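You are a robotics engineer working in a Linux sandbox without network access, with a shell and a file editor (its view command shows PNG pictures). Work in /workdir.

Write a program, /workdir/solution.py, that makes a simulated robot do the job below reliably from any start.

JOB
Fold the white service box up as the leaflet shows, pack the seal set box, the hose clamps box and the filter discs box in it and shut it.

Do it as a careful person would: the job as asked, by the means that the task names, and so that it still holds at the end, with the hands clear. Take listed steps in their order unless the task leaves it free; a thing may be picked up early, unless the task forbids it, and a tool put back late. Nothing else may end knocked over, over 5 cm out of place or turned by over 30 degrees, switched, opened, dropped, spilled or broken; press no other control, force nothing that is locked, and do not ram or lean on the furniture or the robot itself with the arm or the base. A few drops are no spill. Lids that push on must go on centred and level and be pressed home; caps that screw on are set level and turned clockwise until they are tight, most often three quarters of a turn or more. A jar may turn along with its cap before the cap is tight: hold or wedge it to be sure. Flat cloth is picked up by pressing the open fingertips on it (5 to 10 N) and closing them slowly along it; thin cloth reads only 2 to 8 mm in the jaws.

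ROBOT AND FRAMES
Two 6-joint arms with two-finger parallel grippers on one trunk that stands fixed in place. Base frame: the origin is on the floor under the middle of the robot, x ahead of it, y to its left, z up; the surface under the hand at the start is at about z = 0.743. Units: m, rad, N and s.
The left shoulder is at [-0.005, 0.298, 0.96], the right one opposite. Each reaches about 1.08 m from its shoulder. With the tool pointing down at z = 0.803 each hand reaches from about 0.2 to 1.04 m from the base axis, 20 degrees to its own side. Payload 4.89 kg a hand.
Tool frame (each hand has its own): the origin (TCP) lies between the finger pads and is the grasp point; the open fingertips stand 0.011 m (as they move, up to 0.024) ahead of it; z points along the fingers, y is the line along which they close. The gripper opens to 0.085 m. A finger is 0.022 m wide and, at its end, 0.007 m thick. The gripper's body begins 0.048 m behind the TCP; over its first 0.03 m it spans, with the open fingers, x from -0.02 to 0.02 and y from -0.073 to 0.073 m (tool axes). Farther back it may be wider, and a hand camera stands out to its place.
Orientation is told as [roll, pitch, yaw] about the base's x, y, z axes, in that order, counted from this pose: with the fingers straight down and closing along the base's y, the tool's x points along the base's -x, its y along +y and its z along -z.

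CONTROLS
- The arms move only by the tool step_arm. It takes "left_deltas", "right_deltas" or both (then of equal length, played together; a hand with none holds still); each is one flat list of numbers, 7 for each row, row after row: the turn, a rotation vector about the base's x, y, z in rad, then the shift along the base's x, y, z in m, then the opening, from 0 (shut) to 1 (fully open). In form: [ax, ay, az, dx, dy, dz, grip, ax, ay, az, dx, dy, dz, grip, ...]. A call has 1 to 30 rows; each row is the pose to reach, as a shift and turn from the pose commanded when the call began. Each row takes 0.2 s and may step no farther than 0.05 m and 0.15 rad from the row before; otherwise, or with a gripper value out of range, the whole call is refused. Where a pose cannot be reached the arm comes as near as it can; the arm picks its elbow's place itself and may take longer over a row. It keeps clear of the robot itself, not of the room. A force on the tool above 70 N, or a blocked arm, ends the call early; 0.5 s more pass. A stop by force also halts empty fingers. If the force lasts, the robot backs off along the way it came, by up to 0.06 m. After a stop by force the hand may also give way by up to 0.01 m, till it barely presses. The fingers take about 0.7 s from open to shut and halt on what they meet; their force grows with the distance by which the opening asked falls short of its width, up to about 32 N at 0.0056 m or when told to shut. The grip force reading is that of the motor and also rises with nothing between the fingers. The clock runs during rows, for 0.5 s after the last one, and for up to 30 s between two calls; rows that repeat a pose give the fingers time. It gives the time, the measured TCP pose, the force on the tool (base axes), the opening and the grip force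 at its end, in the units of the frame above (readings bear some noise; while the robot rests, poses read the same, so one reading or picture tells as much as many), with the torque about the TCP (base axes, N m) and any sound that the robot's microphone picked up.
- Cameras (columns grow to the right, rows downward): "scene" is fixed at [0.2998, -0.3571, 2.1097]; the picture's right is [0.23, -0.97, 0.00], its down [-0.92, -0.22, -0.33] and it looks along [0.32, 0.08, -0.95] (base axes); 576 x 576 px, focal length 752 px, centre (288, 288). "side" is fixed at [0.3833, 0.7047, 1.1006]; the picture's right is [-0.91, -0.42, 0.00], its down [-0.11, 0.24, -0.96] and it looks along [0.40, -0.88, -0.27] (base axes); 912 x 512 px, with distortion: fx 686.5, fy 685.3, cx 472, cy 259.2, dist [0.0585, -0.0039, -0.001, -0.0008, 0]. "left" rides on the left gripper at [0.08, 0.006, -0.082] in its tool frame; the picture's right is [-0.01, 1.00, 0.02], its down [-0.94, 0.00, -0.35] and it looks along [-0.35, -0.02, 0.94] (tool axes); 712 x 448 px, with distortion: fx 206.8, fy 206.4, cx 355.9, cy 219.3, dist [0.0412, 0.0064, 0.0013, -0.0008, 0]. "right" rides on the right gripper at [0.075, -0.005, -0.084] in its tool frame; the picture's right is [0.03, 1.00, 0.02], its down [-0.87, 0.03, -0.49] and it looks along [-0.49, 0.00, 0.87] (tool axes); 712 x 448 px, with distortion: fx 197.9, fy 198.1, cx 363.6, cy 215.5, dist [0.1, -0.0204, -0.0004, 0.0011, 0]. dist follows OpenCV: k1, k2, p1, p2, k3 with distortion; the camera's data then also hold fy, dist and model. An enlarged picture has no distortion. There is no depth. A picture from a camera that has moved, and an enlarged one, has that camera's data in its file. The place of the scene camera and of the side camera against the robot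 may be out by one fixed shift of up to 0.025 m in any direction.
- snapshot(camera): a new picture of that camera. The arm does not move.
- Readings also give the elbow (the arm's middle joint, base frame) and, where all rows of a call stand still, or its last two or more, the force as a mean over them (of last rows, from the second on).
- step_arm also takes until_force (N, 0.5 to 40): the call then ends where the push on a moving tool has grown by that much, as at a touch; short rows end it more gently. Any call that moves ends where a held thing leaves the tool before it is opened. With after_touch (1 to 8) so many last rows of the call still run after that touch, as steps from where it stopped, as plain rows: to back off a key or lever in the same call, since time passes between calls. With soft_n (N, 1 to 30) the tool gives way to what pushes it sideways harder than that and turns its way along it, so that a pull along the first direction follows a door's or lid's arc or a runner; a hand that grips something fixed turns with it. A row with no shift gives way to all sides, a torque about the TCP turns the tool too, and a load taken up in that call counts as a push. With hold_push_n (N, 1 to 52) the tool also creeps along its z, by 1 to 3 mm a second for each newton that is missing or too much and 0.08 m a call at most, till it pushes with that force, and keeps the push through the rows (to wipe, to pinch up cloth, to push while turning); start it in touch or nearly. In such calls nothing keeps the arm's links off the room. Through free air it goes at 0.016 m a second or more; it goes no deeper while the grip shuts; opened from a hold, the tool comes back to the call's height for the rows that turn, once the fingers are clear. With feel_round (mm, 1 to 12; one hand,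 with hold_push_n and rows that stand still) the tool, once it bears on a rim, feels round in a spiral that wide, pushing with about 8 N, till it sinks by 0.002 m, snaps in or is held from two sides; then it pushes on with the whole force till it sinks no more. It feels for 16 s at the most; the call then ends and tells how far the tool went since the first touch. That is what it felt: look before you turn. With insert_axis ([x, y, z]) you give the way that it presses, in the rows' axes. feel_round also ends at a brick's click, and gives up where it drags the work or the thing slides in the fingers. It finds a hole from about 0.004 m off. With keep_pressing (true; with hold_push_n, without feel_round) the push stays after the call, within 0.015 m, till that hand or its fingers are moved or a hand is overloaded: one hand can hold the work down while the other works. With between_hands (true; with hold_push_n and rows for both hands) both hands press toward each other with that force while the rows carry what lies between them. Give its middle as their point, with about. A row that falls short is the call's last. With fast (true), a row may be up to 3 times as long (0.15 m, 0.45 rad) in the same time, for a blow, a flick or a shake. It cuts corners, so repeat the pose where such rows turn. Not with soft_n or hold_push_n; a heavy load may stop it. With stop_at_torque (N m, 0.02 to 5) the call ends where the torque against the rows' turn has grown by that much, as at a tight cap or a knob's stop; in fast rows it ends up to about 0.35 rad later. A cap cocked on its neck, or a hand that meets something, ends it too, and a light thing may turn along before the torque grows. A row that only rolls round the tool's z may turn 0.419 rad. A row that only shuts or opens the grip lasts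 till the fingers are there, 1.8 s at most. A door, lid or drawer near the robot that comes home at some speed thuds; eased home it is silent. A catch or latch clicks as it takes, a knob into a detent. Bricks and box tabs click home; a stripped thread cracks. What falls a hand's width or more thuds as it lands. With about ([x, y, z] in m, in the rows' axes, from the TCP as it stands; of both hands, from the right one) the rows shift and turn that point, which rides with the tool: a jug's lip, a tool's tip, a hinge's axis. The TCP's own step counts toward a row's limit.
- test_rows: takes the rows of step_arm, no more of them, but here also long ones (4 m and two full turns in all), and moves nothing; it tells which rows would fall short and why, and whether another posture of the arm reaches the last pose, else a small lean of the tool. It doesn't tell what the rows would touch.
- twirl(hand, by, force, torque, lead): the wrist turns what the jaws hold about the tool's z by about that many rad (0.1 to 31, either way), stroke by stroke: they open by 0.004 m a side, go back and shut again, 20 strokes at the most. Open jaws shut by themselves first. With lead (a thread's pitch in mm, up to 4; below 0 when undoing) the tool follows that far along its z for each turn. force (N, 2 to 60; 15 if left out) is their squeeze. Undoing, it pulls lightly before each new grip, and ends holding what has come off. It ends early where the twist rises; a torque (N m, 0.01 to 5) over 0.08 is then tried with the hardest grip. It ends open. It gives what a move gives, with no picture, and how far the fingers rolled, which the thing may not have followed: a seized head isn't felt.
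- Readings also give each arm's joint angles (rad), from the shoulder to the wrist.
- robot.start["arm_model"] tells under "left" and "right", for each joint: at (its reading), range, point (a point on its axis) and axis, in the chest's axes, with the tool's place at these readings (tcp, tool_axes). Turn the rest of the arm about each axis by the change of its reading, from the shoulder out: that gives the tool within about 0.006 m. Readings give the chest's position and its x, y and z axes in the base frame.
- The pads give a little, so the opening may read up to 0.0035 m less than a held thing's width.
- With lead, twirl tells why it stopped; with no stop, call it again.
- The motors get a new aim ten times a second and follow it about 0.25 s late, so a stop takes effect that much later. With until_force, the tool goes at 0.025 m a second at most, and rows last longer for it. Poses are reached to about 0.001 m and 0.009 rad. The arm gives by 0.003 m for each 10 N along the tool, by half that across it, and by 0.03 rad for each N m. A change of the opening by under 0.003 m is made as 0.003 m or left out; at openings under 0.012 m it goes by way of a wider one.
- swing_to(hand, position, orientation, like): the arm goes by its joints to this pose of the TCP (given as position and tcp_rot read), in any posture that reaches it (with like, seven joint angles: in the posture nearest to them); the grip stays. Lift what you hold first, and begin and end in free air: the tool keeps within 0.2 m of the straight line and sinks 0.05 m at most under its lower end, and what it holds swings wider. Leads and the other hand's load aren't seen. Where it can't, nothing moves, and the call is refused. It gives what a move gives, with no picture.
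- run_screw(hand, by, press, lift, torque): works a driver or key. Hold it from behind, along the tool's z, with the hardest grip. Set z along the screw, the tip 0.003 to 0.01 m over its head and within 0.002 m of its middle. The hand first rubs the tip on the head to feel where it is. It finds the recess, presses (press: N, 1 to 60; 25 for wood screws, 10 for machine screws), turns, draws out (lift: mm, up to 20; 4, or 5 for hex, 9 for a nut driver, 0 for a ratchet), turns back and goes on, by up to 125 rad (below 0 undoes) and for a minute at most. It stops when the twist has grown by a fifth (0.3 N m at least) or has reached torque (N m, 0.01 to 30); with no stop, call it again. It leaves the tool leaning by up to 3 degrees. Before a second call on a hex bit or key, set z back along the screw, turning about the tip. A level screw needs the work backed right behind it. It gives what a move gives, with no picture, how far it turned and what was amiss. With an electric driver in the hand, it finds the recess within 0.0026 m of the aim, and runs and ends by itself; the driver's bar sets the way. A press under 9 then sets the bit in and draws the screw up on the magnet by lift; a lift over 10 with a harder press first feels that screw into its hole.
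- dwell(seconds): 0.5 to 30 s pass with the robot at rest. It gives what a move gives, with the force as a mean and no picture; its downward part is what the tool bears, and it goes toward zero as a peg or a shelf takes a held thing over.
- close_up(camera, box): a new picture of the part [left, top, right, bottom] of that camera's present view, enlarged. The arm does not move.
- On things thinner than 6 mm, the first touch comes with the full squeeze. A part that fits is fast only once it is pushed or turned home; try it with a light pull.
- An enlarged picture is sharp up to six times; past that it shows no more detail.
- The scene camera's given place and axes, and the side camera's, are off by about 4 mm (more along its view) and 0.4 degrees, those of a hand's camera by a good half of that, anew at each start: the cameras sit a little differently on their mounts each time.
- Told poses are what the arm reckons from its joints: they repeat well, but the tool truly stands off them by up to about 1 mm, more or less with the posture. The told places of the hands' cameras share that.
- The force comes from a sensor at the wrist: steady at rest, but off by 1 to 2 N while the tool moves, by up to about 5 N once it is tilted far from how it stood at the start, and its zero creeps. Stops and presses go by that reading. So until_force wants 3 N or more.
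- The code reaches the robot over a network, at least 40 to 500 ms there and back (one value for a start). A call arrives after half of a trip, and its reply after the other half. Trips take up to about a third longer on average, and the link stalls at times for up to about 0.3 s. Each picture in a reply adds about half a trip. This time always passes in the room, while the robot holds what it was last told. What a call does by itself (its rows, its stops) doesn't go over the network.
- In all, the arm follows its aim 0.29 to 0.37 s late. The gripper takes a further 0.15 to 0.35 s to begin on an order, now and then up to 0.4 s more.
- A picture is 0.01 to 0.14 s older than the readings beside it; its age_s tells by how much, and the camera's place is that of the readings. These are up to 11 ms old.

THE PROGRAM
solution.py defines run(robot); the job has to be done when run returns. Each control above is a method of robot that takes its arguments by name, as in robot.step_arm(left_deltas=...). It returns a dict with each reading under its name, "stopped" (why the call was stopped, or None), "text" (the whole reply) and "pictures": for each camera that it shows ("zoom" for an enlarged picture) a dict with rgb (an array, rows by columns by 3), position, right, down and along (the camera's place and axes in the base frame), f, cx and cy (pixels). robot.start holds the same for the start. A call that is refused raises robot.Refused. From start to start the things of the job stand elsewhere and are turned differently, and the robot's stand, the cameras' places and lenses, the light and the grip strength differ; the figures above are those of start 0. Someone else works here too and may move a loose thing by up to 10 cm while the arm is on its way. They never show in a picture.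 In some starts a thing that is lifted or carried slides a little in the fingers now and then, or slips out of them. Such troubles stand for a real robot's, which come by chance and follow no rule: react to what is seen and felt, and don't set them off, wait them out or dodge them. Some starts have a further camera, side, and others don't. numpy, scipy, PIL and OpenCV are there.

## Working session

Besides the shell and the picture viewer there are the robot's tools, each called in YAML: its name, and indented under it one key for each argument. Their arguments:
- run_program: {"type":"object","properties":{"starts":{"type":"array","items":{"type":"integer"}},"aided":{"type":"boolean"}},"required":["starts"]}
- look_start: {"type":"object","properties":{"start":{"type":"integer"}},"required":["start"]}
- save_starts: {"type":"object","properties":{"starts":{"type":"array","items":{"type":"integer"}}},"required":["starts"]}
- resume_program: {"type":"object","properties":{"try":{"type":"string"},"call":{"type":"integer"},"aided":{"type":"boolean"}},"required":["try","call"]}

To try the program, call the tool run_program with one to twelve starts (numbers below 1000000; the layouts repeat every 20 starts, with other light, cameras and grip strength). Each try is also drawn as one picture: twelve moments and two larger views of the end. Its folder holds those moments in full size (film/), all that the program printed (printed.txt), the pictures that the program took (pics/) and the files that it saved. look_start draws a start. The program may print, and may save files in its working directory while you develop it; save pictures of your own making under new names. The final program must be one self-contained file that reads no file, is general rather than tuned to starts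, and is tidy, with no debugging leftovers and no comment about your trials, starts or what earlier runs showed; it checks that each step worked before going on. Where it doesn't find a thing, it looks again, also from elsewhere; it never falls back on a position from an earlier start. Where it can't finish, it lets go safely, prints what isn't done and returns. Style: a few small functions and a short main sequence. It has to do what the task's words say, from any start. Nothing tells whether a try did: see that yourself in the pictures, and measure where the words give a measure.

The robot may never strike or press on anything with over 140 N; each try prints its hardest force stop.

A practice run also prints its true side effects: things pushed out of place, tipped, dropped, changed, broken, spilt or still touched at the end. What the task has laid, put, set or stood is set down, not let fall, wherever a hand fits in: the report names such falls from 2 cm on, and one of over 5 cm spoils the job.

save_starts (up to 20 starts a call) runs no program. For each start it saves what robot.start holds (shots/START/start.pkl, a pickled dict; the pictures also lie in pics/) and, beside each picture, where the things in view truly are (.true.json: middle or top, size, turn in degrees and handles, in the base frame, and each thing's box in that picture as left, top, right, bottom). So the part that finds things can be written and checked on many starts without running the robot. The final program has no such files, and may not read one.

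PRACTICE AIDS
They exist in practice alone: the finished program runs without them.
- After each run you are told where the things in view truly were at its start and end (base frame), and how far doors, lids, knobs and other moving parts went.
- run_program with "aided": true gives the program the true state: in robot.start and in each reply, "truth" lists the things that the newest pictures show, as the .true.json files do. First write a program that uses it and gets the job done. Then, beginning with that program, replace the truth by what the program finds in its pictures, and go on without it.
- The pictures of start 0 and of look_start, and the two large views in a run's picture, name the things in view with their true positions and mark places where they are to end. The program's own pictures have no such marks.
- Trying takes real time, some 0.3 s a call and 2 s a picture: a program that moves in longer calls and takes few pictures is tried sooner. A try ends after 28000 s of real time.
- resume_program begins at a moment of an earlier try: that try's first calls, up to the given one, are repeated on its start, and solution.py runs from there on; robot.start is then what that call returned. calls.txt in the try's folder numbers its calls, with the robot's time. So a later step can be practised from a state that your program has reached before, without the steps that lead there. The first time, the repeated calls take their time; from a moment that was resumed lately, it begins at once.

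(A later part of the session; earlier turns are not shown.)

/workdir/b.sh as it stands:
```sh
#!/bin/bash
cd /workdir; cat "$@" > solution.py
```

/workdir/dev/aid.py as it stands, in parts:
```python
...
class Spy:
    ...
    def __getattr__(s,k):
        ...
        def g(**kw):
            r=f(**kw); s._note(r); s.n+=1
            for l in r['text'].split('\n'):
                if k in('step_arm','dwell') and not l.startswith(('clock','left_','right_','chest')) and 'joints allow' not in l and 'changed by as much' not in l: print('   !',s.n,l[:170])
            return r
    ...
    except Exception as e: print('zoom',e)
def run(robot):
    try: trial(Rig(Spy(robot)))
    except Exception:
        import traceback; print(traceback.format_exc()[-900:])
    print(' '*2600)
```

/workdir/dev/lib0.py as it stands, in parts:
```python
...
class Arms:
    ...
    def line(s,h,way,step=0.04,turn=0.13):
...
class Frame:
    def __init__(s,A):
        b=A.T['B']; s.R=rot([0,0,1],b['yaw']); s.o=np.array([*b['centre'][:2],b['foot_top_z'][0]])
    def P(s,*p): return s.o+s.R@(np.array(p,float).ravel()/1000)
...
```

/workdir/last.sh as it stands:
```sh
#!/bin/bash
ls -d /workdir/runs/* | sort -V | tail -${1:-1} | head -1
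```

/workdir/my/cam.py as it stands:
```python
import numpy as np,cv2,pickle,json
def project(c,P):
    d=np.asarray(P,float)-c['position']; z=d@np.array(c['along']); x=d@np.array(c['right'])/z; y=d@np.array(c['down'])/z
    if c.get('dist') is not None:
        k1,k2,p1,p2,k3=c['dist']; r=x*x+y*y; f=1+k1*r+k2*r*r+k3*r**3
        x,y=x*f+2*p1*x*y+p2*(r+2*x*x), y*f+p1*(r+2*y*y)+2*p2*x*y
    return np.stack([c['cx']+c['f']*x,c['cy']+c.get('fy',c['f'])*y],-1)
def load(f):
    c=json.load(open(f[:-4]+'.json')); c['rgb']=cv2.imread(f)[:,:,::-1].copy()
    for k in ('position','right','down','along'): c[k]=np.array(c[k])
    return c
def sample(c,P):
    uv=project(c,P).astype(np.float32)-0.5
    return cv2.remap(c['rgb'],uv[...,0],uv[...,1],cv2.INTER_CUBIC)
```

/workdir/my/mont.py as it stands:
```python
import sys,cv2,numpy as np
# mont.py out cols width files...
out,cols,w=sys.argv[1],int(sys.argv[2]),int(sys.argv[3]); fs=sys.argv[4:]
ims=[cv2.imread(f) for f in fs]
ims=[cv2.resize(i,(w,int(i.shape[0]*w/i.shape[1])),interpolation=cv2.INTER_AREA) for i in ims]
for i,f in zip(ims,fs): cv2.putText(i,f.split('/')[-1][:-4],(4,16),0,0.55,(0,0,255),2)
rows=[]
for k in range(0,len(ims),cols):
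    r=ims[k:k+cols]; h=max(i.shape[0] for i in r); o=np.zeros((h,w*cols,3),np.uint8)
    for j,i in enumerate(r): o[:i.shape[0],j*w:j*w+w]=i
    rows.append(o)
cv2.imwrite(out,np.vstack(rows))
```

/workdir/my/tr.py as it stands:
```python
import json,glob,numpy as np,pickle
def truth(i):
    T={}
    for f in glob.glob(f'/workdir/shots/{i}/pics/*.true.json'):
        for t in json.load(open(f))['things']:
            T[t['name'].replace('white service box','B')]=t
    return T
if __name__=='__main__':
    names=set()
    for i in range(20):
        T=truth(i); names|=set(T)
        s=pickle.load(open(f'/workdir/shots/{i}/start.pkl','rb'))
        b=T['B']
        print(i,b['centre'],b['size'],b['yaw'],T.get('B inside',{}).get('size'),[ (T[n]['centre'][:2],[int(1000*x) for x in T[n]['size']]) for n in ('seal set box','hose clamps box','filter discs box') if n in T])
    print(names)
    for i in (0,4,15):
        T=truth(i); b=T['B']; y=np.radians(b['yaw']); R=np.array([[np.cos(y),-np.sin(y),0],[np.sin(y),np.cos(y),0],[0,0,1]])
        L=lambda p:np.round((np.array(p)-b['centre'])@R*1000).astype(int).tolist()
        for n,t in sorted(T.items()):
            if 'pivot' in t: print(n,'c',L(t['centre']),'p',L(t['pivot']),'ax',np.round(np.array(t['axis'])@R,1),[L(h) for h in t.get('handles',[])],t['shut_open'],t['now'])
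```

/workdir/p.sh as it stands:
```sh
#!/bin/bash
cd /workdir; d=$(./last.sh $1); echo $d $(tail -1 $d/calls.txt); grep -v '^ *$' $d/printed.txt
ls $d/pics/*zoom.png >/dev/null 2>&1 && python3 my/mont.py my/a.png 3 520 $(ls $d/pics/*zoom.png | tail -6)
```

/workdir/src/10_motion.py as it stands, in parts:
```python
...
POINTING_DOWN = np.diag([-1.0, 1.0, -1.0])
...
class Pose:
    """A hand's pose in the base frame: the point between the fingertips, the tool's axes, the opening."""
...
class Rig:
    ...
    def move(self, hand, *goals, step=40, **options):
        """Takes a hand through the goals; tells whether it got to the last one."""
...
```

resume_program:
  try: "020_start16"
  call: 75
  aided: true

```text
start 16: the program ran to its end; ended at 319 s after 36 calls; force stops 0; side effects: the hand isn't clear of kit pack; pressed on ledge with the arm or base; picture: runs/021_start16/film.png
truly, at the start (base frame, m): white service box middle [0.553, 0.049, 0.75], turned 5.0 degrees; seal set box middle [0.832, -0.101, 0.756], turned 94.0 degrees; white service box inside top [0.553, 0.051, 0.751], turned 5.0 degrees; hose clamps box middle [0.688, -0.185, 0.757], turned 161.0 degrees; filter discs box middle [0.582, -0.233, 0.757], turned 113.0 degrees; white service box back wall middle [0.543, 0.158, 0.75], turned to -0.0 degrees (shut 90.0, open 0.0); white service box right back ear middle [0.667, 0.163, 0.75], turned to 0.0 degrees (shut 90.0, open 0.0); white service box left back ear middle [0.42, 0.14, 0.75], turned to 0.0 degrees (shut 90.0, open 0.0); white service box lid middle [0.533, 0.262, 0.75], turned to -0.0 degrees (shut 90.0, open 0.0); white service box right side middle [0.676, 0.061, 0.75], turned to -0.0 degrees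 (shut 90.0, open 0.0); white service box left side middle [0.429, 0.038, 0.75], turned to -0.0 degrees (shut 90.0, open 0.0); white service box inner wall middle [0.569, -0.13, 0.75], turned to -0.0 degrees (shut 90.0, open 0.0); white service box right lid wing middle [0.644, 0.275, 0.75], turned to 0.0 degrees (shut 90.0, open 0.0); white service box left lid wing middle [0.422, 0.255, 0.75], turned to 0.0 degrees (shut 90.0, open 0.0); white service box front wall middle [0.563, -0.059, 0.75], turned to -0.0 degrees (shut 90.0, open 0.0); white service box wall top middle [0.566, -0.095, 0.75], turned to -0.0 degrees (shut 90.0, open 0.0)
truly, at the end (base frame, m): white service box middle [0.553, 0.059, 0.75], turned 4.0 degrees; seal set box middle [0.832, -0.101, 0.756], turned 94.0 degrees; white service box inside top [0.553, 0.061, 0.751], turned 4.0 degrees; hose clamps box middle [0.688, -0.185, 0.757], turned 161.0 degrees; filter discs box middle [0.582, -0.233, 0.757], turned 113.0 degrees; white service box front wall middle [0.562, -0.05, 0.75], turned to 0.3 degrees (shut 90.0, open 0.0); white service box left front ear middle [0.496, -0.023, 0.783], turned to 82.5 degrees (shut 90.0, open 0.0); white service box right front ear middle [0.623, -0.013, 0.783], turned to 82.0 degrees (shut 90.0, open 0.0); white service box left back ear middle [0.484, 0.131, 0.783], turned to 82.6 degrees (shut 90.0, open 0.0); white service box wall top middle [0.565, -0.086, 0.75], turned to -0.5 degrees (shut 90.0, open 0.0); white service box right back ear middle [0.611, 0.141, 0.783], turned to 81.7 degrees (shut 90.0, open 0.0); white service box left side middle [0.461, 0.052, 0.782], turned to 88.3 degrees (shut 90.0, open 0.0); white service box back wall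 middle [0.545, 0.168, 0.75], turned to -0.0 degrees (shut 90.0, open 0.0); white service box right side middle [0.646, 0.066, 0.782], turned to 87.4 degrees (shut 90.0, open 0.0); white service box inner wall middle [0.567, -0.121, 0.75], turned to -0.1 degrees (shut 90.0, open 0.0); white service box lid middle [0.537, 0.272, 0.75], turned to -0.0 degrees (shut 90.0, open 0.0)
truly, parts that move: white service box back wall turns from 90 (shut) to 0 (open) degrees: -0 at the start, -0 to -0 on the way, -0 at the end; white service box right back ear turns from 90 (shut) to 0 (open) degrees: 0 at the start, 0 to 81.9 on the way, 81.7 at the end; white service box left back ear turns from 90 (shut) to 0 (open) degrees: 0 at the start, 0 to 82.8 on the way, 82.6 at the end; white service box lid turns from 90 (shut) to 0 (open) degrees: -0 at the start, -0 to -0 on the way, -0 at the end; white service box right side turns from 90 (shut) to 0 (open) degrees: -0 at the start, -0 to 87.6 on the way, 87.4 at the end; white service box left side turns from 90 (shut) to 0 (open) degrees: -0 at the start, -0 to 88.5 on the way, 88.3 at the end; white service box inner wall turns from 90 (shut) to 0 (open) degrees: -0 at the start, -0.1 to 12.9 on the way, -0.1 at the end; white service box right lid wing turns from 90 (shut) to 0 (open) degrees: 0 at the start, 0 to 0 on the way, 0 at the end
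```

```bash
cd /workdir && ./p.sh
```

```text
/workdir/runs/021_start16 111 318.5 s close_up
[6] sq t=244 FL [-0.5 -1.8 38.7] FR [ 1.  -0.9  0.1] sL=88 sR=88 efL=83 efR=82 ebL=83 ebR=82 ([0.551, 0.05, 0.75], 5.0, 0)
   push -1.4 1.5 [-1.  -5.9  2.2]
   push -1.4 2.4 [-1.8 -8.7  2.2]
[11] first t=258 FL [-0.7 -0.4 38.6] FR [ -0.  -11.4   1.7] sL=88 sR=88 efL=83 efR=82 ebL=83 ebR=82 fw=2 wt=13 iw=13 ([0.551, 0.051, 0.75], 5.0, 0)
   push -1.4 2.4 [-0.2 -6.   1.8]
   push -1.4 3.2 [-1.4 -8.8  1.8]
[14] again t=264 FL [-0.5 -0.3 38.5] FR [-0.4 -8.4  1.9] sL=88 sR=88 efL=83 efR=82 ebL=83 ebR=82 ([0.551, 0.051, 0.75], 5.0, 0)
   ! 15 the right forearm leant on something, up to 54 N
   ! 15 hardest press of base, trunk or arm so far: 52 N
   ! 15 stops so far: 1
   ! 15 stopped in row 8 (right hand): the arm was blocked (forearm on something outside); the commanded pose is now the measured one
[15] 0 t=267 FL [-0.7 -0.1  5.6] FR [ 0.9 -0.9 -0.5] sL=88 sR=88 efL=82 efR=82 ebL=83 ebR=82 ([0.55, 0.055, 0.75], 4.0, 0)
   ! 16 the right forearm leant on something, up to 60 N
   ! 16 hardest press of base, trunk or arm so far: 58 N
   ! 16 stops so far: 2
   ! 16 stopped in row 3 (right hand): the arm was blocked (forearm on something outside); the commanded pose is now the measured one
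[16] 8 t=270 FL [-0.5 -0.7  1.6] FR [ 1.  -0.6  0.7] sL=88 sR=87 efL=82 efR=82 ebL=83 ebR=82 ([0.551, 0.056, 0.75], 4.0, 0)
   ! 17 the right forearm leant on something, up to 250 N
   ! 17 hardest press of base, trunk or arm so far: 237 N
   ! 17 stops so far: 3
   ! 17 stopped in row 3 (right hand): the arm was blocked (forearm on something outside); the commanded pose is now the measured one
[17] 16 t=271 FL [-0.2 -0.2  0.8] FR [ 1.  -2.4 -0.7] sL=88 sR=87 efL=82 efR=82 ebL=83 ebR=82 ([0.552, 0.058, 0.75], 4.0, 0)
   ! 18 the right forearm leant on something, up to 63 N
   ! 18 hardest press of base, trunk or arm so far: 237 N
   ! 18 stops so far: 4
   ! 18 stopped in row 2 (right hand): the arm was blocked (forearm on something outside); the commanded pose is now the measured one
[18] 24 t=272 FL [-0.4 -1.3  1.6] FR [ 0.6 -0.9  0. ] sL=88 sR=87 efL=82 efR=82 ebL=83 ebR=82 ([0.553, 0.058, 0.75], 4.0, 0)
   ! 19 the right forearm leant on something, up to 7 N
   ! 19 hardest press of base, trunk or arm so far: 237 N
   ! 19 stops so far: 4
[19] 32 t=276 FL [-0.3 -1.1  1.9] FR [ 1.1 -0.8  0.1] sL=88 sR=87 efL=82 efR=82 ebL=83 ebR=82 ([0.553, 0.058, 0.75], 4.0, 0)
   ! 20 hardest press of base, trunk or arm so far: 237 N
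   ! 20 stops so far: 4
[20] top t=280 FL [-0.4 -0.9  1.8] FR [ 1.1 -0.7 -0.7] sL=88 sR=87 efL=82 efR=82 ebL=83 ebR=82 ([0.553, 0.058, 0.75], 4.0, 0)
   ! 21 hardest press of base, trunk or arm so far: 237 N
   ! 21 stops so far: 4
   ! 22 hardest press of base, trunk or arm so far: 237 N
   ! 22 stops so far: 4
[22] rest t=289 FL [-0.4 -0.8  1.7] FR [ 1.1  0.2 -0.3] sL=88 sR=87 efL=82 efR=82 ebL=83 ebR=82 ([0.553, 0.058, 0.75], 4.0, 0)
   ! 23 the right forearm leant on something, up to 67 N
   ! 23 hardest press of base, trunk or arm so far: 237 N
   ! 23 stops so far: 5
   ! 23 stopped in row 12 (right hand): the arm was blocked (forearm on something outside); the commanded pose is now the measured one
[24] near t=293 FL [-0.3 -1.   1.7] FR [ 0.8 -0.1  0.6] sL=88 sR=87 efL=82 efR=82 ebL=83 ebR=82 ([0.553, 0.059, 0.75], 4.0, 0)
   ! 25 the right forearm leant on something, up to 62 N
   ! 25 hardest press of base, trunk or arm so far: 237 N
   ! 25 stops so far: 6
   ! 25 stopped in row 7 (right hand): the arm was blocked (forearm on something outside); the commanded pose is now the measured one
[25] 0 t=296 FL [-0.9 -0.6  1.8] FR [ 0.9  0.4 -0.7] sL=88 sR=87 efL=82 efR=82 ebL=83 ebR=82 ([0.553, 0.059, 0.75], 4.0, 0)
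   ! 26 the right forearm leant on something, up to 57 N
   ! 26 hardest press of base, trunk or arm so far: 237 N
   ! 26 stops so far: 7
   ! 26 stopped in row 7 (right hand): the arm was blocked (forearm on something outside); the commanded pose is now the measured one
[26] 4 t=299 FL [-0.1 -1.2  1.5] FR [ 1.8 -1.8 -0.2] sL=88 sR=87 efL=82 efR=82 ebL=83 ebR=82 ([0.553, 0.059, 0.75], 4.0, 0)
   ! 27 hardest press of base, trunk or arm so far: 237 N
   ! 27 stops so far: 7
[27] 8 t=303 FL [ 0.  -1.1  1.6] FR [ 1.5 -0.6  0.5] sL=88 sR=87 efL=82 efR=82 ebL=83 ebR=82 ([0.553, 0.059, 0.75], 4.0, 0)
   ! 28 hardest press of base, trunk or arm so far: 237 N
   ! 28 stops so far: 7
[28] 12 t=304 FL [-0.2 -1.   1.7] FR [ 1.3 -0.4  0.7] sL=88 sR=87 efL=82 efR=82 ebL=83 ebR=82 ([0.553, 0.059, 0.75], 4.0, 0)
   ! 29 hardest press of base, trunk or arm so far: 237 N
   ! 29 stops so far: 7
[29] both t=307 FL [-0.1 -0.9  1.6] FR [1.9 0.3 0.5] sL=88 sR=87 efL=82 efR=82 ebL=83 ebR=82 ([0.553, 0.059, 0.75], 4.0, 0)
   ! 30 hardest press of base, trunk or arm so far: 237 N
   ! 30 stops so far: 7
[30] 210 t=310 FL [-0.1 -1.   1.6] FR [ 0.8 -0.5  0.7] sL=88 sR=87 efL=82 efR=82 ebL=83 ebR=82 ([0.553, 0.059, 0.75], 4.0, 0)
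   ! 31 hardest press of base, trunk or arm so far: 237 N
   ! 31 stops so far: 7
[31] 240 t=313 FL [-0.1 -1.1  1.6] FR [ 0.8 -0.5  0. ] sL=88 sR=87 efL=82 efR=82 ebL=83 ebR=82 ([0.553, 0.059, 0.75], 4.0, 0)
   ! 32 hardest press of base, trunk or arm so far: 237 N
   ! 32 stops so far: 7
[32] 270 t=316 FL [-0.1 -1.2  1.6] FR [ 0.7  0.  -0.5] sL=88 sR=87 efL=82 efR=82 ebL=83 ebR=82 ([0.553, 0.059, 0.75], 4.0, 0)
, 2.065, 2.749, 1.154, -1.251]
left_elbow: [0.2761, 0.3669, 1.322]
right_position: [0.5576, -0.0225, 0.8045]
right_tcp_rot: [-0.035, 0.003, 0.082]
right_ft_force: [0.7, 0.1, -0.5]
right_ft_torque: [-0.02, 0.1, 0.0]
right_width: 0.0093
right_gripper_force: 0.0
right_joint angles: [0.475, 0.595, 0.0, 1.714, 2.293, 1.602, 0.391]
right_elbow: [0.2692, -0.3049, 1.3121]
right joints allow a turn about the tool's z of: [2.618, -3.316]
chest position: [-0.0, 0.0001, 0.9599]
chest axes: [[1.0, 0.0, 0.0], [0.0, 1.0, 0.0], [0.0, 0.0, 1.0]]
hardest press of base, trunk or arm so far: 237 N
stops so far: 7
```

```bash
cd /workdir && ls runs/021_start16/film; python3 my/mont.py my/a.png 2 600 $(ls runs/021_start16/film/* | sed -n '5,6p'); python3 -c "
import pickle
s=pickle.load(open('shots/16/start.pkl','rb'))
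for h in ('left','right'): print(s['arm_model'][h])
"
```

```text
00_209s.png
01_223s.png
02_236s.png
03_236s.png
04_237s.png
05_249s.png
06_263s.png
07_280s.png
08_296s.png
09_296s.png
10_313s.png
11_319s.png
{'at': [0.31032, 0.20874, 0.0, 1.72421, 1.9333, 1.5701, 0.30683], 'range': [[-2.96706, 2.96706], [-1.65806, 1.95477], [0.0, 0.0], [0.03491, 2.86234], [-1.15192, 4.76475], [-2.96706, 2.96706], [-3.05433, 3.05433]], 'point': [[0.06, 0.42, 0.0], [0.0179, 0.2886, 0.0], [0.0179, 0.2886, 0.0], [0.1417, 0.3864, 0.4158], [0.4908, 0.2745, 0.2769], [0.452, 0.1535, 0.2769], [0.5472, 0.1229, 0.1769]], 'axis': [[0.0, 0.0, -1.0], [0.3054, 0.9522, 0.0], [0.0, 0.0, 0.0], [0.3054, 0.9522, 0.0], [-0.3054, -0.9522, 0.0], [0.9522, -0.3054, 0.0003], [-0.0001, 0.0008, 1.0]], 'slides': [False, False, False, False, False, False, False], 'tcp': [0.5473, 0.1228, 0.0349], 'tool_axes': [[-1.0, 0.0036, -0.0001], [0.0036, 1.0, -0.0008], [0.0001, -0.0008, -1.0]]}
{'at': [-0.04677, -0.011, 0.0, 1.99247, 1.98339, 1.57237, -0.04677], 'range': [[-2.96706, 2.96706], [-1.65806, 1.95477], [0.0, 0.0], [0.03491, 2.86234], [-1.15192, 4.76475], [-2.96706, 2.96706], [-3.05433, 3.05433]], 'point': [[0.06, -0.42, 0.0], [0.0665, -0.2822, 0.0], [0.0665, -0.2822, 0.0], [0.0557, -0.4128, 0.425], [0.4147, -0.4296, 0.2685], [0.4206, -0.3028, 0.2685], [0.5207, -0.3076, 0.1687]], 'axis': [[0.0, 0.0, 1.0], [0.0468, 0.9989, 0.0], [0.0, 0.0, 0.0], [0.0468, 0.9989, 0.0], [-0.0468, -0.9989, 0.0], [-0.9989, 0.0468, -0.0019], [0.0018, -0.0016, -1.0]], 'slides': [False, False, False, False, False, False, False], 'tcp': [0.521, -0.3078, 0.0266], 'tool_axes': [[-1.0, 0.0001, -0.0018], [0.0001, 1.0, -0.0016], [0.0018, -0.0016, -1.0]]}
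```

View /workdir/my/a.png

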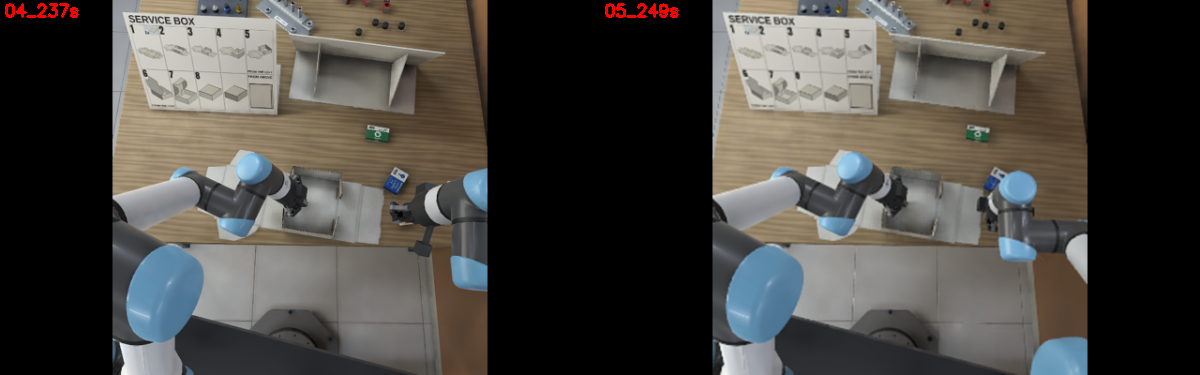

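View /workdir/runs/021_start16/film.png

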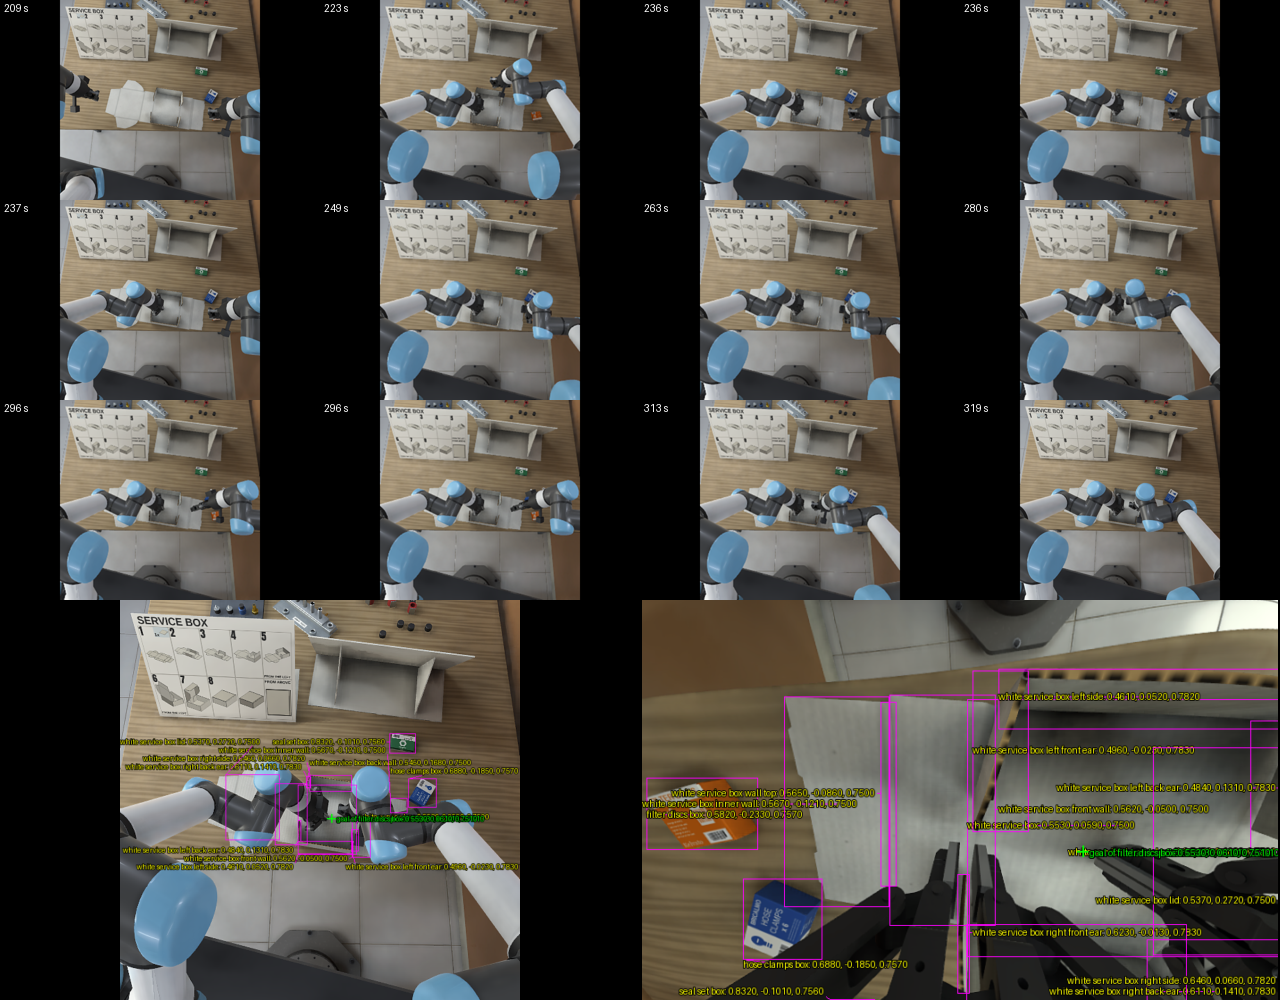

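```bash
cd /workdir && python3 my/mont.py my/a.png 2 800 shots/16/pics/000_side.png shots/16/pics/000_right.png
```

```text
(no output)
```

View /workdir/my/a.png

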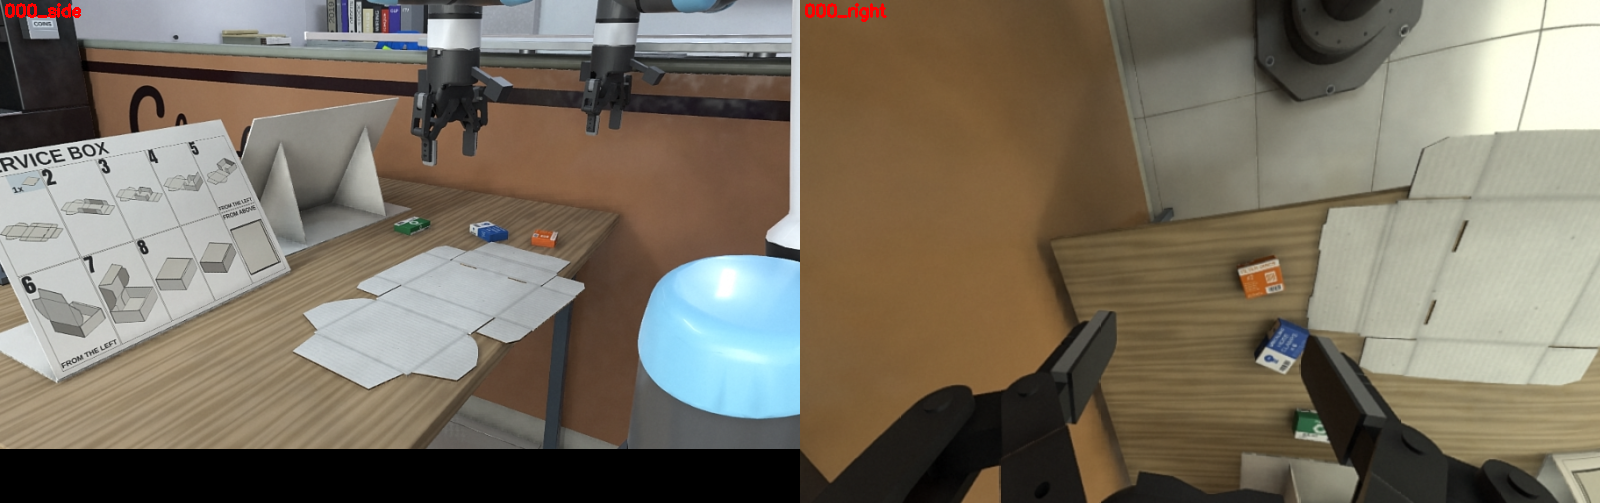

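```bash
cd /workdir
cat > my/wide.py <<'E'
import sys; sys.path.insert(0,'my')
from cam import *
from tr import truth
tiles=[]
for i in range(20):
    z=truth(i)['B']['foot_top_z'][0]
    xs=np.arange(1.3,0.0,-0.005); ys=np.arange(0.9,-1.1,-0.005)
    P=np.stack(np.broadcast_arrays(xs[:,None],ys[None,:],z),-1)
    a=sample(load(f'shots/{i}/pics/000_scene.png'),P)
    c=load(f'shots/{i}/pics/000_right.png'); b=sample(c,P)
    d=P-c['position']; ok=(d@c['along'])/np.linalg.norm(d,axis=-1)>0.5
    m=(a.sum(-1)==0)&ok; a[m]=b[m]
    a=np.ascontiguousarray(a[:,:,::-1])
    for y in (0.5,0,-0.5,-0.75): cv2.line(a,(int((0.9-y)*200),230),(int((0.9-y)*200),260),(0,255,255),1)
    for x in (0.5,1.0): cv2.line(a,(0,int((1.3-x)*200)),(20,int((1.3-x)*200)),(0,255,255),1)
    cv2.putText(a,str(i),(3,18),0,0.7,(0,0,255),2); tiles.append(a)
cv2.imwrite('my/a.png',np.vstack([np.hstack(tiles[r*4:r*4+4]) for r in range(5)]))
E
python3 my/wide.py
```

```text
(no output)
```

View /workdir/my/a.png

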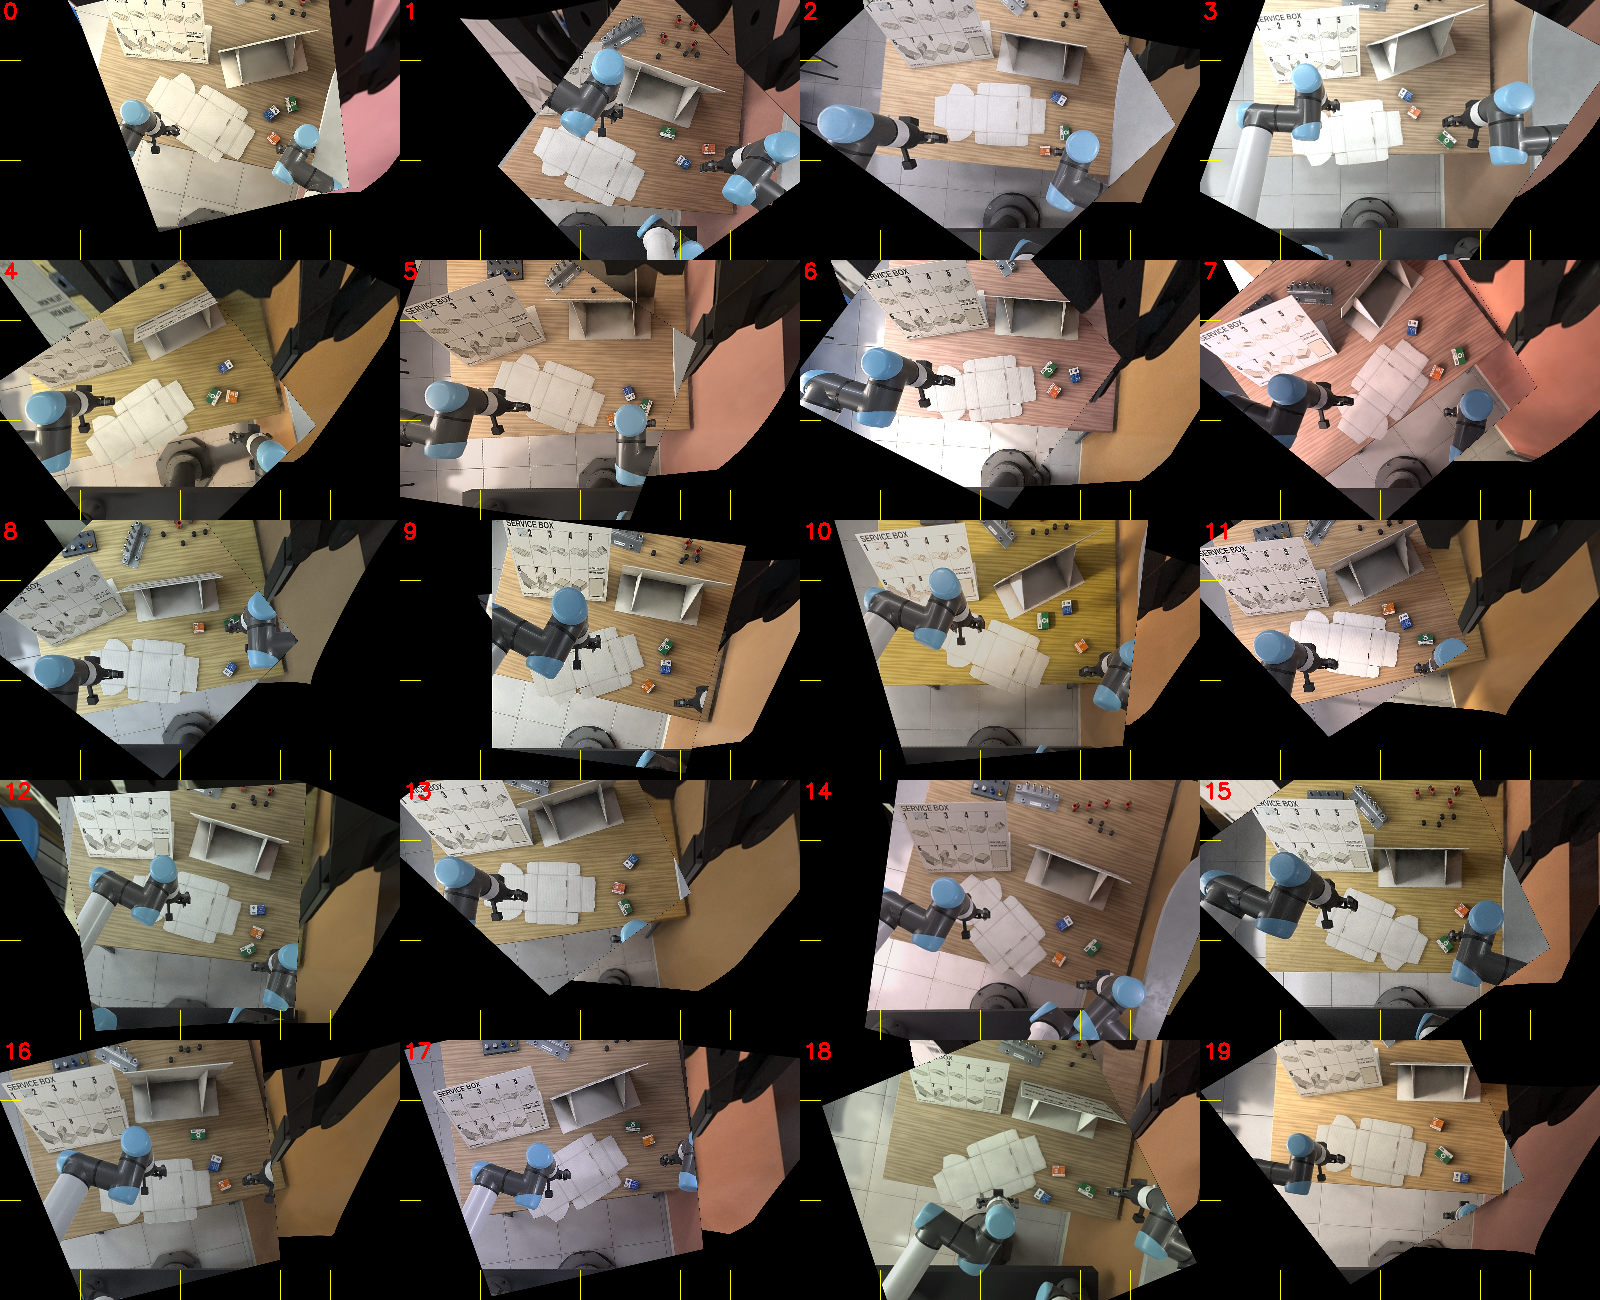

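```bash
cd /workdir && cat > my/rect.py <<'E'
import sys; sys.path.insert(0,'my')
from cam import *
from tr import truth
# rect.py: start cam z  ... -> tiles
tiles=[]
A=sys.argv[1:]
for i,cam,z in zip(A[::3],A[1::3],A[2::3]):
    z=float(z)
    xs=np.arange(1.2,0.0,-0.0025); ys=np.arange(-0.1,-1.0,-0.0025)
    P=np.stack(np.broadcast_arrays(xs[:,None],ys[None,:],z),-1)
    c=load(f'shots/{i}/pics/000_{cam}.png')
    a=np.ascontiguousarray(sample(c,P)[:,:,::-1])
    d=P-c['position']; a[(d@c['along'])/np.linalg.norm(d,axis=-1)<0.45]=0
    for y in np.arange(-0.2,-0.95,-0.1):
        for x in np.arange(0.2,1.15,0.2): cv2.circle(a,(int((-0.1-y)*400),int((1.2-x)*400)),1,(0,255,255) if abs(y+0.5)>0.01 else (0,0,255),-1)
    cv2.putText(a,f'{i} {cam} {z}',(3,18),0,0.6,(0,0,255),2); tiles.append(a)
while len(tiles)%4: tiles.append(tiles[0]*0)
cv2.imwrite('my/a.png',np.vstack([np.hstack(tiles[r:r+4]) for r in range(0,len(tiles),4)]))
E
ls shots/{3,15,2}/pics/*side.png; python3 my/mont.py my/a.png 2 760 shots/3/pics/000_scene.png shots/15/pics/000_scene.png
```

```text
shots/15/pics/000_side.png
shots/2/pics/000_side.png
shots/3/pics/000_side.png
```

View /workdir/my/a.png

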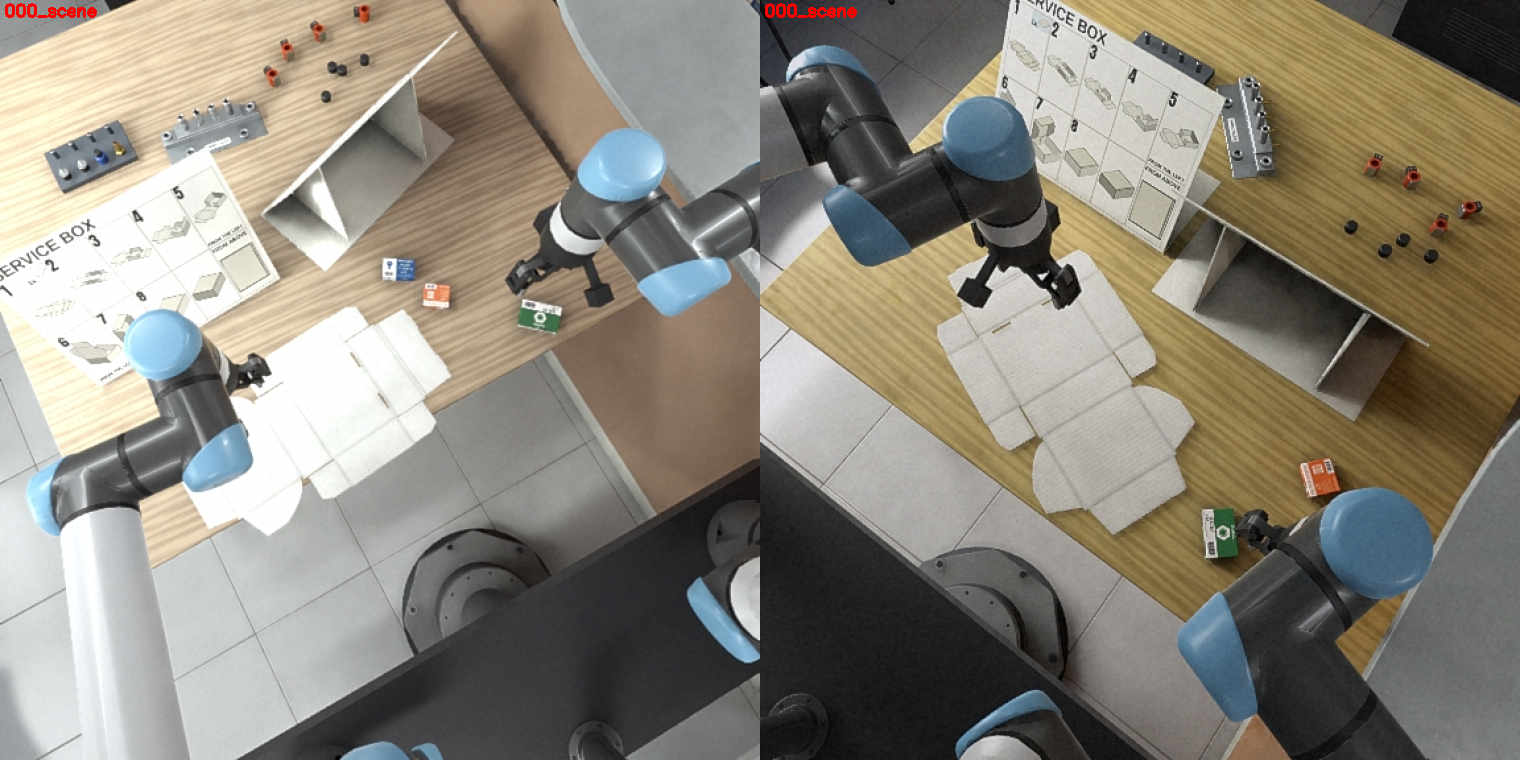

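```bash
cd /workdir && python3 - <<'E'
s=open('dev/aid.py').read()
s=s.replace("('clock','left_','right_','chest')","('clock','left_','right_','chest','hardest press','stops so far')")
s=s.replace("def run(robot):","""def fk(rig,hand):
    m=rig.robot.start['arm_model'][hand]; q=rig.reading[hand+'_joint angles']; R=np.eye(3); t=np.zeros(3); out=[]
    for p,a,q0,q1 in zip(m['point'],m['axis'],m['at'],q):
        p=np.array(p); out.append(R@p+t); r=Rotation.from_rotvec(np.array(a)*(q1-q0)).as_matrix(); t=t+R@(p-r@p); R=R@r
    return 1000*(np.array(out+[R@m['tcp']+t])+[0,0,.96])
def run(robot):""")
open('dev/aid.py','w').write(s)
E
cat > dev/t.py <<'E'
def trial(rig):
    P=lambda x,y,z: Pose([x,y,748+z],POINTING_DOWN,0)
    rig.move('left',P(500,400,260)); rig.move('right',P(520,-180,230))
    for x,z in ((480,30),(480,100),(480,140),(480,180),(750,30),(750,100),(380,-40)):
        rig.move('right',P(x,-180,max(z,30)),P(x,-180,z))
        for y in range(-200,-400,-5):
            rig.move('right',P(x,y,z),step=2)
            if 'leant' in rig.reading['text']: break
        print(x,z,y,fk(rig,'right')[3:5].round().tolist())
        rig.move('right',P(x,-180,z))
E
./b.sh src/10_motion.py src/40_fold.py dev/aid.py dev/t.py; python3 my/rect.py 16 right 0.748 16 scene 0.748 3 scene 0.74 3 scene 1.1
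```

```text
(no output)
```

run_program:
  starts: [16]
  aided: true

```text
start 16: the program ran to its end; ended at 183 s after 107 calls; force stops 0; side effects: none; picture: runs/022_start16/film.png
truly, at the start (base frame, m): white service box middle [0.553, 0.049, 0.75], turned 5.0 degrees; seal set box middle [0.832, -0.101, 0.756], turned 94.0 degrees; white service box inside top [0.553, 0.051, 0.751], turned 5.0 degrees; hose clamps box middle [0.688, -0.185, 0.757], turned 161.0 degrees; filter discs box middle [0.582, -0.233, 0.757], turned 113.0 degrees; white service box back wall middle [0.543, 0.158, 0.75], turned to -0.0 degrees (shut 90.0, open 0.0); white service box right back ear middle [0.667, 0.163, 0.75], turned to 0.0 degrees (shut 90.0, open 0.0); white service box left back ear middle [0.42, 0.14, 0.75], turned to 0.0 degrees (shut 90.0, open 0.0); white service box lid middle [0.533, 0.262, 0.75], turned to -0.0 degrees (shut 90.0, open 0.0); white service box right side middle [0.676, 0.061, 0.75], turned to -0.0 degrees (shut 90.0, open 0.0); white service box left side middle [0.429, 0.038, 0.75], turned to -0.0 degrees (shut 90.0, open 0.0); white service box inner wall middle [0.569, -0.13, 0.75], turned to -0.0 degrees (shut 90.0, open 0.0); white service box right lid wing middle [0.644, 0.275, 0.75], turned to 0.0 degrees (shut 90.0, open 0.0); white service box left lid wing middle [0.422, 0.255, 0.75], turned to 0.0 degrees (shut 90.0, open 0.0); white service box front wall middle [0.563, -0.059, 0.75], turned to -0.0 degrees (shut 90.0, open 0.0); white service box wall top middle [0.566, -0.095, 0.75], turned to -0.0 degrees (shut 90.0, open 0.0)
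truly, at the end (base frame, m): white service box middle [0.553, 0.049, 0.75], turned 5.0 degrees; seal set box middle [0.832, -0.101, 0.756], turned 94.0 degrees; white service box inside top [0.553, 0.051, 0.751], turned 5.0 degrees; hose clamps box middle [0.688, -0.185, 0.757], turned 161.0 degrees; filter discs box middle [0.582, -0.233, 0.757], turned 113.0 degrees; white service box left front ear middle [0.439, -0.064, 0.75], turned to -0.0 degrees (shut 90.0, open 0.0); white service box inner wall middle [0.569, -0.13, 0.75], turned to -0.0 degrees (shut 90.0, open 0.0); white service box wall top middle [0.566, -0.095, 0.75], turned to -0.0 degrees (shut 90.0, open 0.0); white service box front wall middle [0.563, -0.059, 0.75], turned to -0.0 degrees (shut 90.0, open 0.0); white service box left side middle [0.429, 0.038, 0.75], turned to -0.0 degrees (shut 90.0, open 0.0); white service box lid flap middle [0.524, 0.361, 0.75], turned to -0.0 degrees (shut 90.0, open 0.0); white service box lid middle [0.533, 0.262, 0.75], turned to -0.0 degrees (shut 90.0, open 0.0); white service box left back ear middle [0.42, 0.14, 0.75], turned to 0.0 degrees (shut 90.0, open 0.0); white service box left lid wing middle [0.422, 0.255, 0.75], turned to 0.0 degrees (shut 90.0, open 0.0); white service box right front ear middle [0.686, -0.042, 0.75], turned to -0.0 degrees (shut 90.0, open 0.0); white service box right lid wing middle [0.644, 0.275, 0.75], turned to 0.0 degrees (shut 90.0, open 0.0)
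truly, parts that move: white service box back wall turns from 90 (shut) to 0 (open) degrees: -0 at the start, -0 to -0 on the way, -0 at the end; white service box right back ear turns from 90 (shut) to 0 (open) degrees: 0 at the start, 0 to 0 on the way, 0 at the end; white service box left back ear turns from 90 (shut) to 0 (open) degrees: 0 at the start, 0 to 0 on the way, 0 at the end; white service box lid turns from 90 (shut) to 0 (open) degrees: -0 at the start, -0 to -0 on the way, -0 at the end; white service box right side turns from 90 (shut) to 0 (open) degrees: -0 at the start, -0 to -0 on the way, -0 at the end; white service box left side turns from 90 (shut) to 0 (open) degrees: -0 at the start, -0 to -0 on the way, -0 at the end; white service box inner wall turns from 90 (shut) to 0 (open) degrees: -0 at the start, -0 to -0 on the way, -0 at the end; white service box right lid wing turns from 90 (shut) to 0 (open) degrees: 0 at the start, 0 to 0 on the way, 0 at the end
```

```bash
cd /workdir && ./p.sh
```

```text
/workdir/runs/022_start16 107 182.7 s step_arm
   ! 15 the right forearm leant on something, up to 5 N
480 30 -255 [[172.0, -405.0, 1370.0], [390.0, -389.0, 1044.0]]
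   ! 16 the right forearm leant on something, up to 6 N
   ! 29 the right forearm leant on something, up to 32 N
480 100 -255 [[105.0, -410.0, 1383.0], [390.0, -388.0, 1114.0]]
   ! 30 the right forearm leant on something, up to 32 N
   ! 44 the right forearm leant on something, up to 22 N
480 140 -260 [[72.0, -412.0, 1385.0], [388.0, -392.0, 1154.0]]
   ! 45 the right forearm leant on something, up to 24 N
   ! 67 the right forearm leant on something, up to 16 N
480 180 -300 [[32.0, -412.0, 1384.0], [375.0, -423.0, 1194.0]]
   ! 68 the right forearm leant on something, up to 14 N
   ! 70 the right forearm leant on something, up to 21 N
750 30 -200 [[348.0, -376.0, 1269.0], [666.0, -336.0, 1043.0]]
   ! 71 the right forearm leant on something, up to 20 N
   ! 72 the right forearm leant on something, up to 27 N
   ! 72 stopped in row 3 (right hand): the arm was blocked; the commanded pose is now the measured one
   ! 73 the right forearm leant on something, up to 75 N
   ! 73 stopped in row 10 (right hand): the arm was blocked (forearm on something outside); the commanded pose is now the measured one
750 100 -200 [[336.0, -370.0, 1279.0], [668.0, -319.0, 1077.0]]
   ! 74 the right forearm leant on something, up to 55 N
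   ! 74 stopped in row 1 (right hand): the arm was blocked; the commanded pose is now the measured one
   ! 75 the right forearm leant on something, up to 6 N
   ! 106 the right forearm leant on something, up to 59 N
380 -40 -350 [[200.0, -442.0, 1361.0], [256.0, -453.0, 973.0]]
   ! 107 the right forearm leant on something, up to 60 N
```

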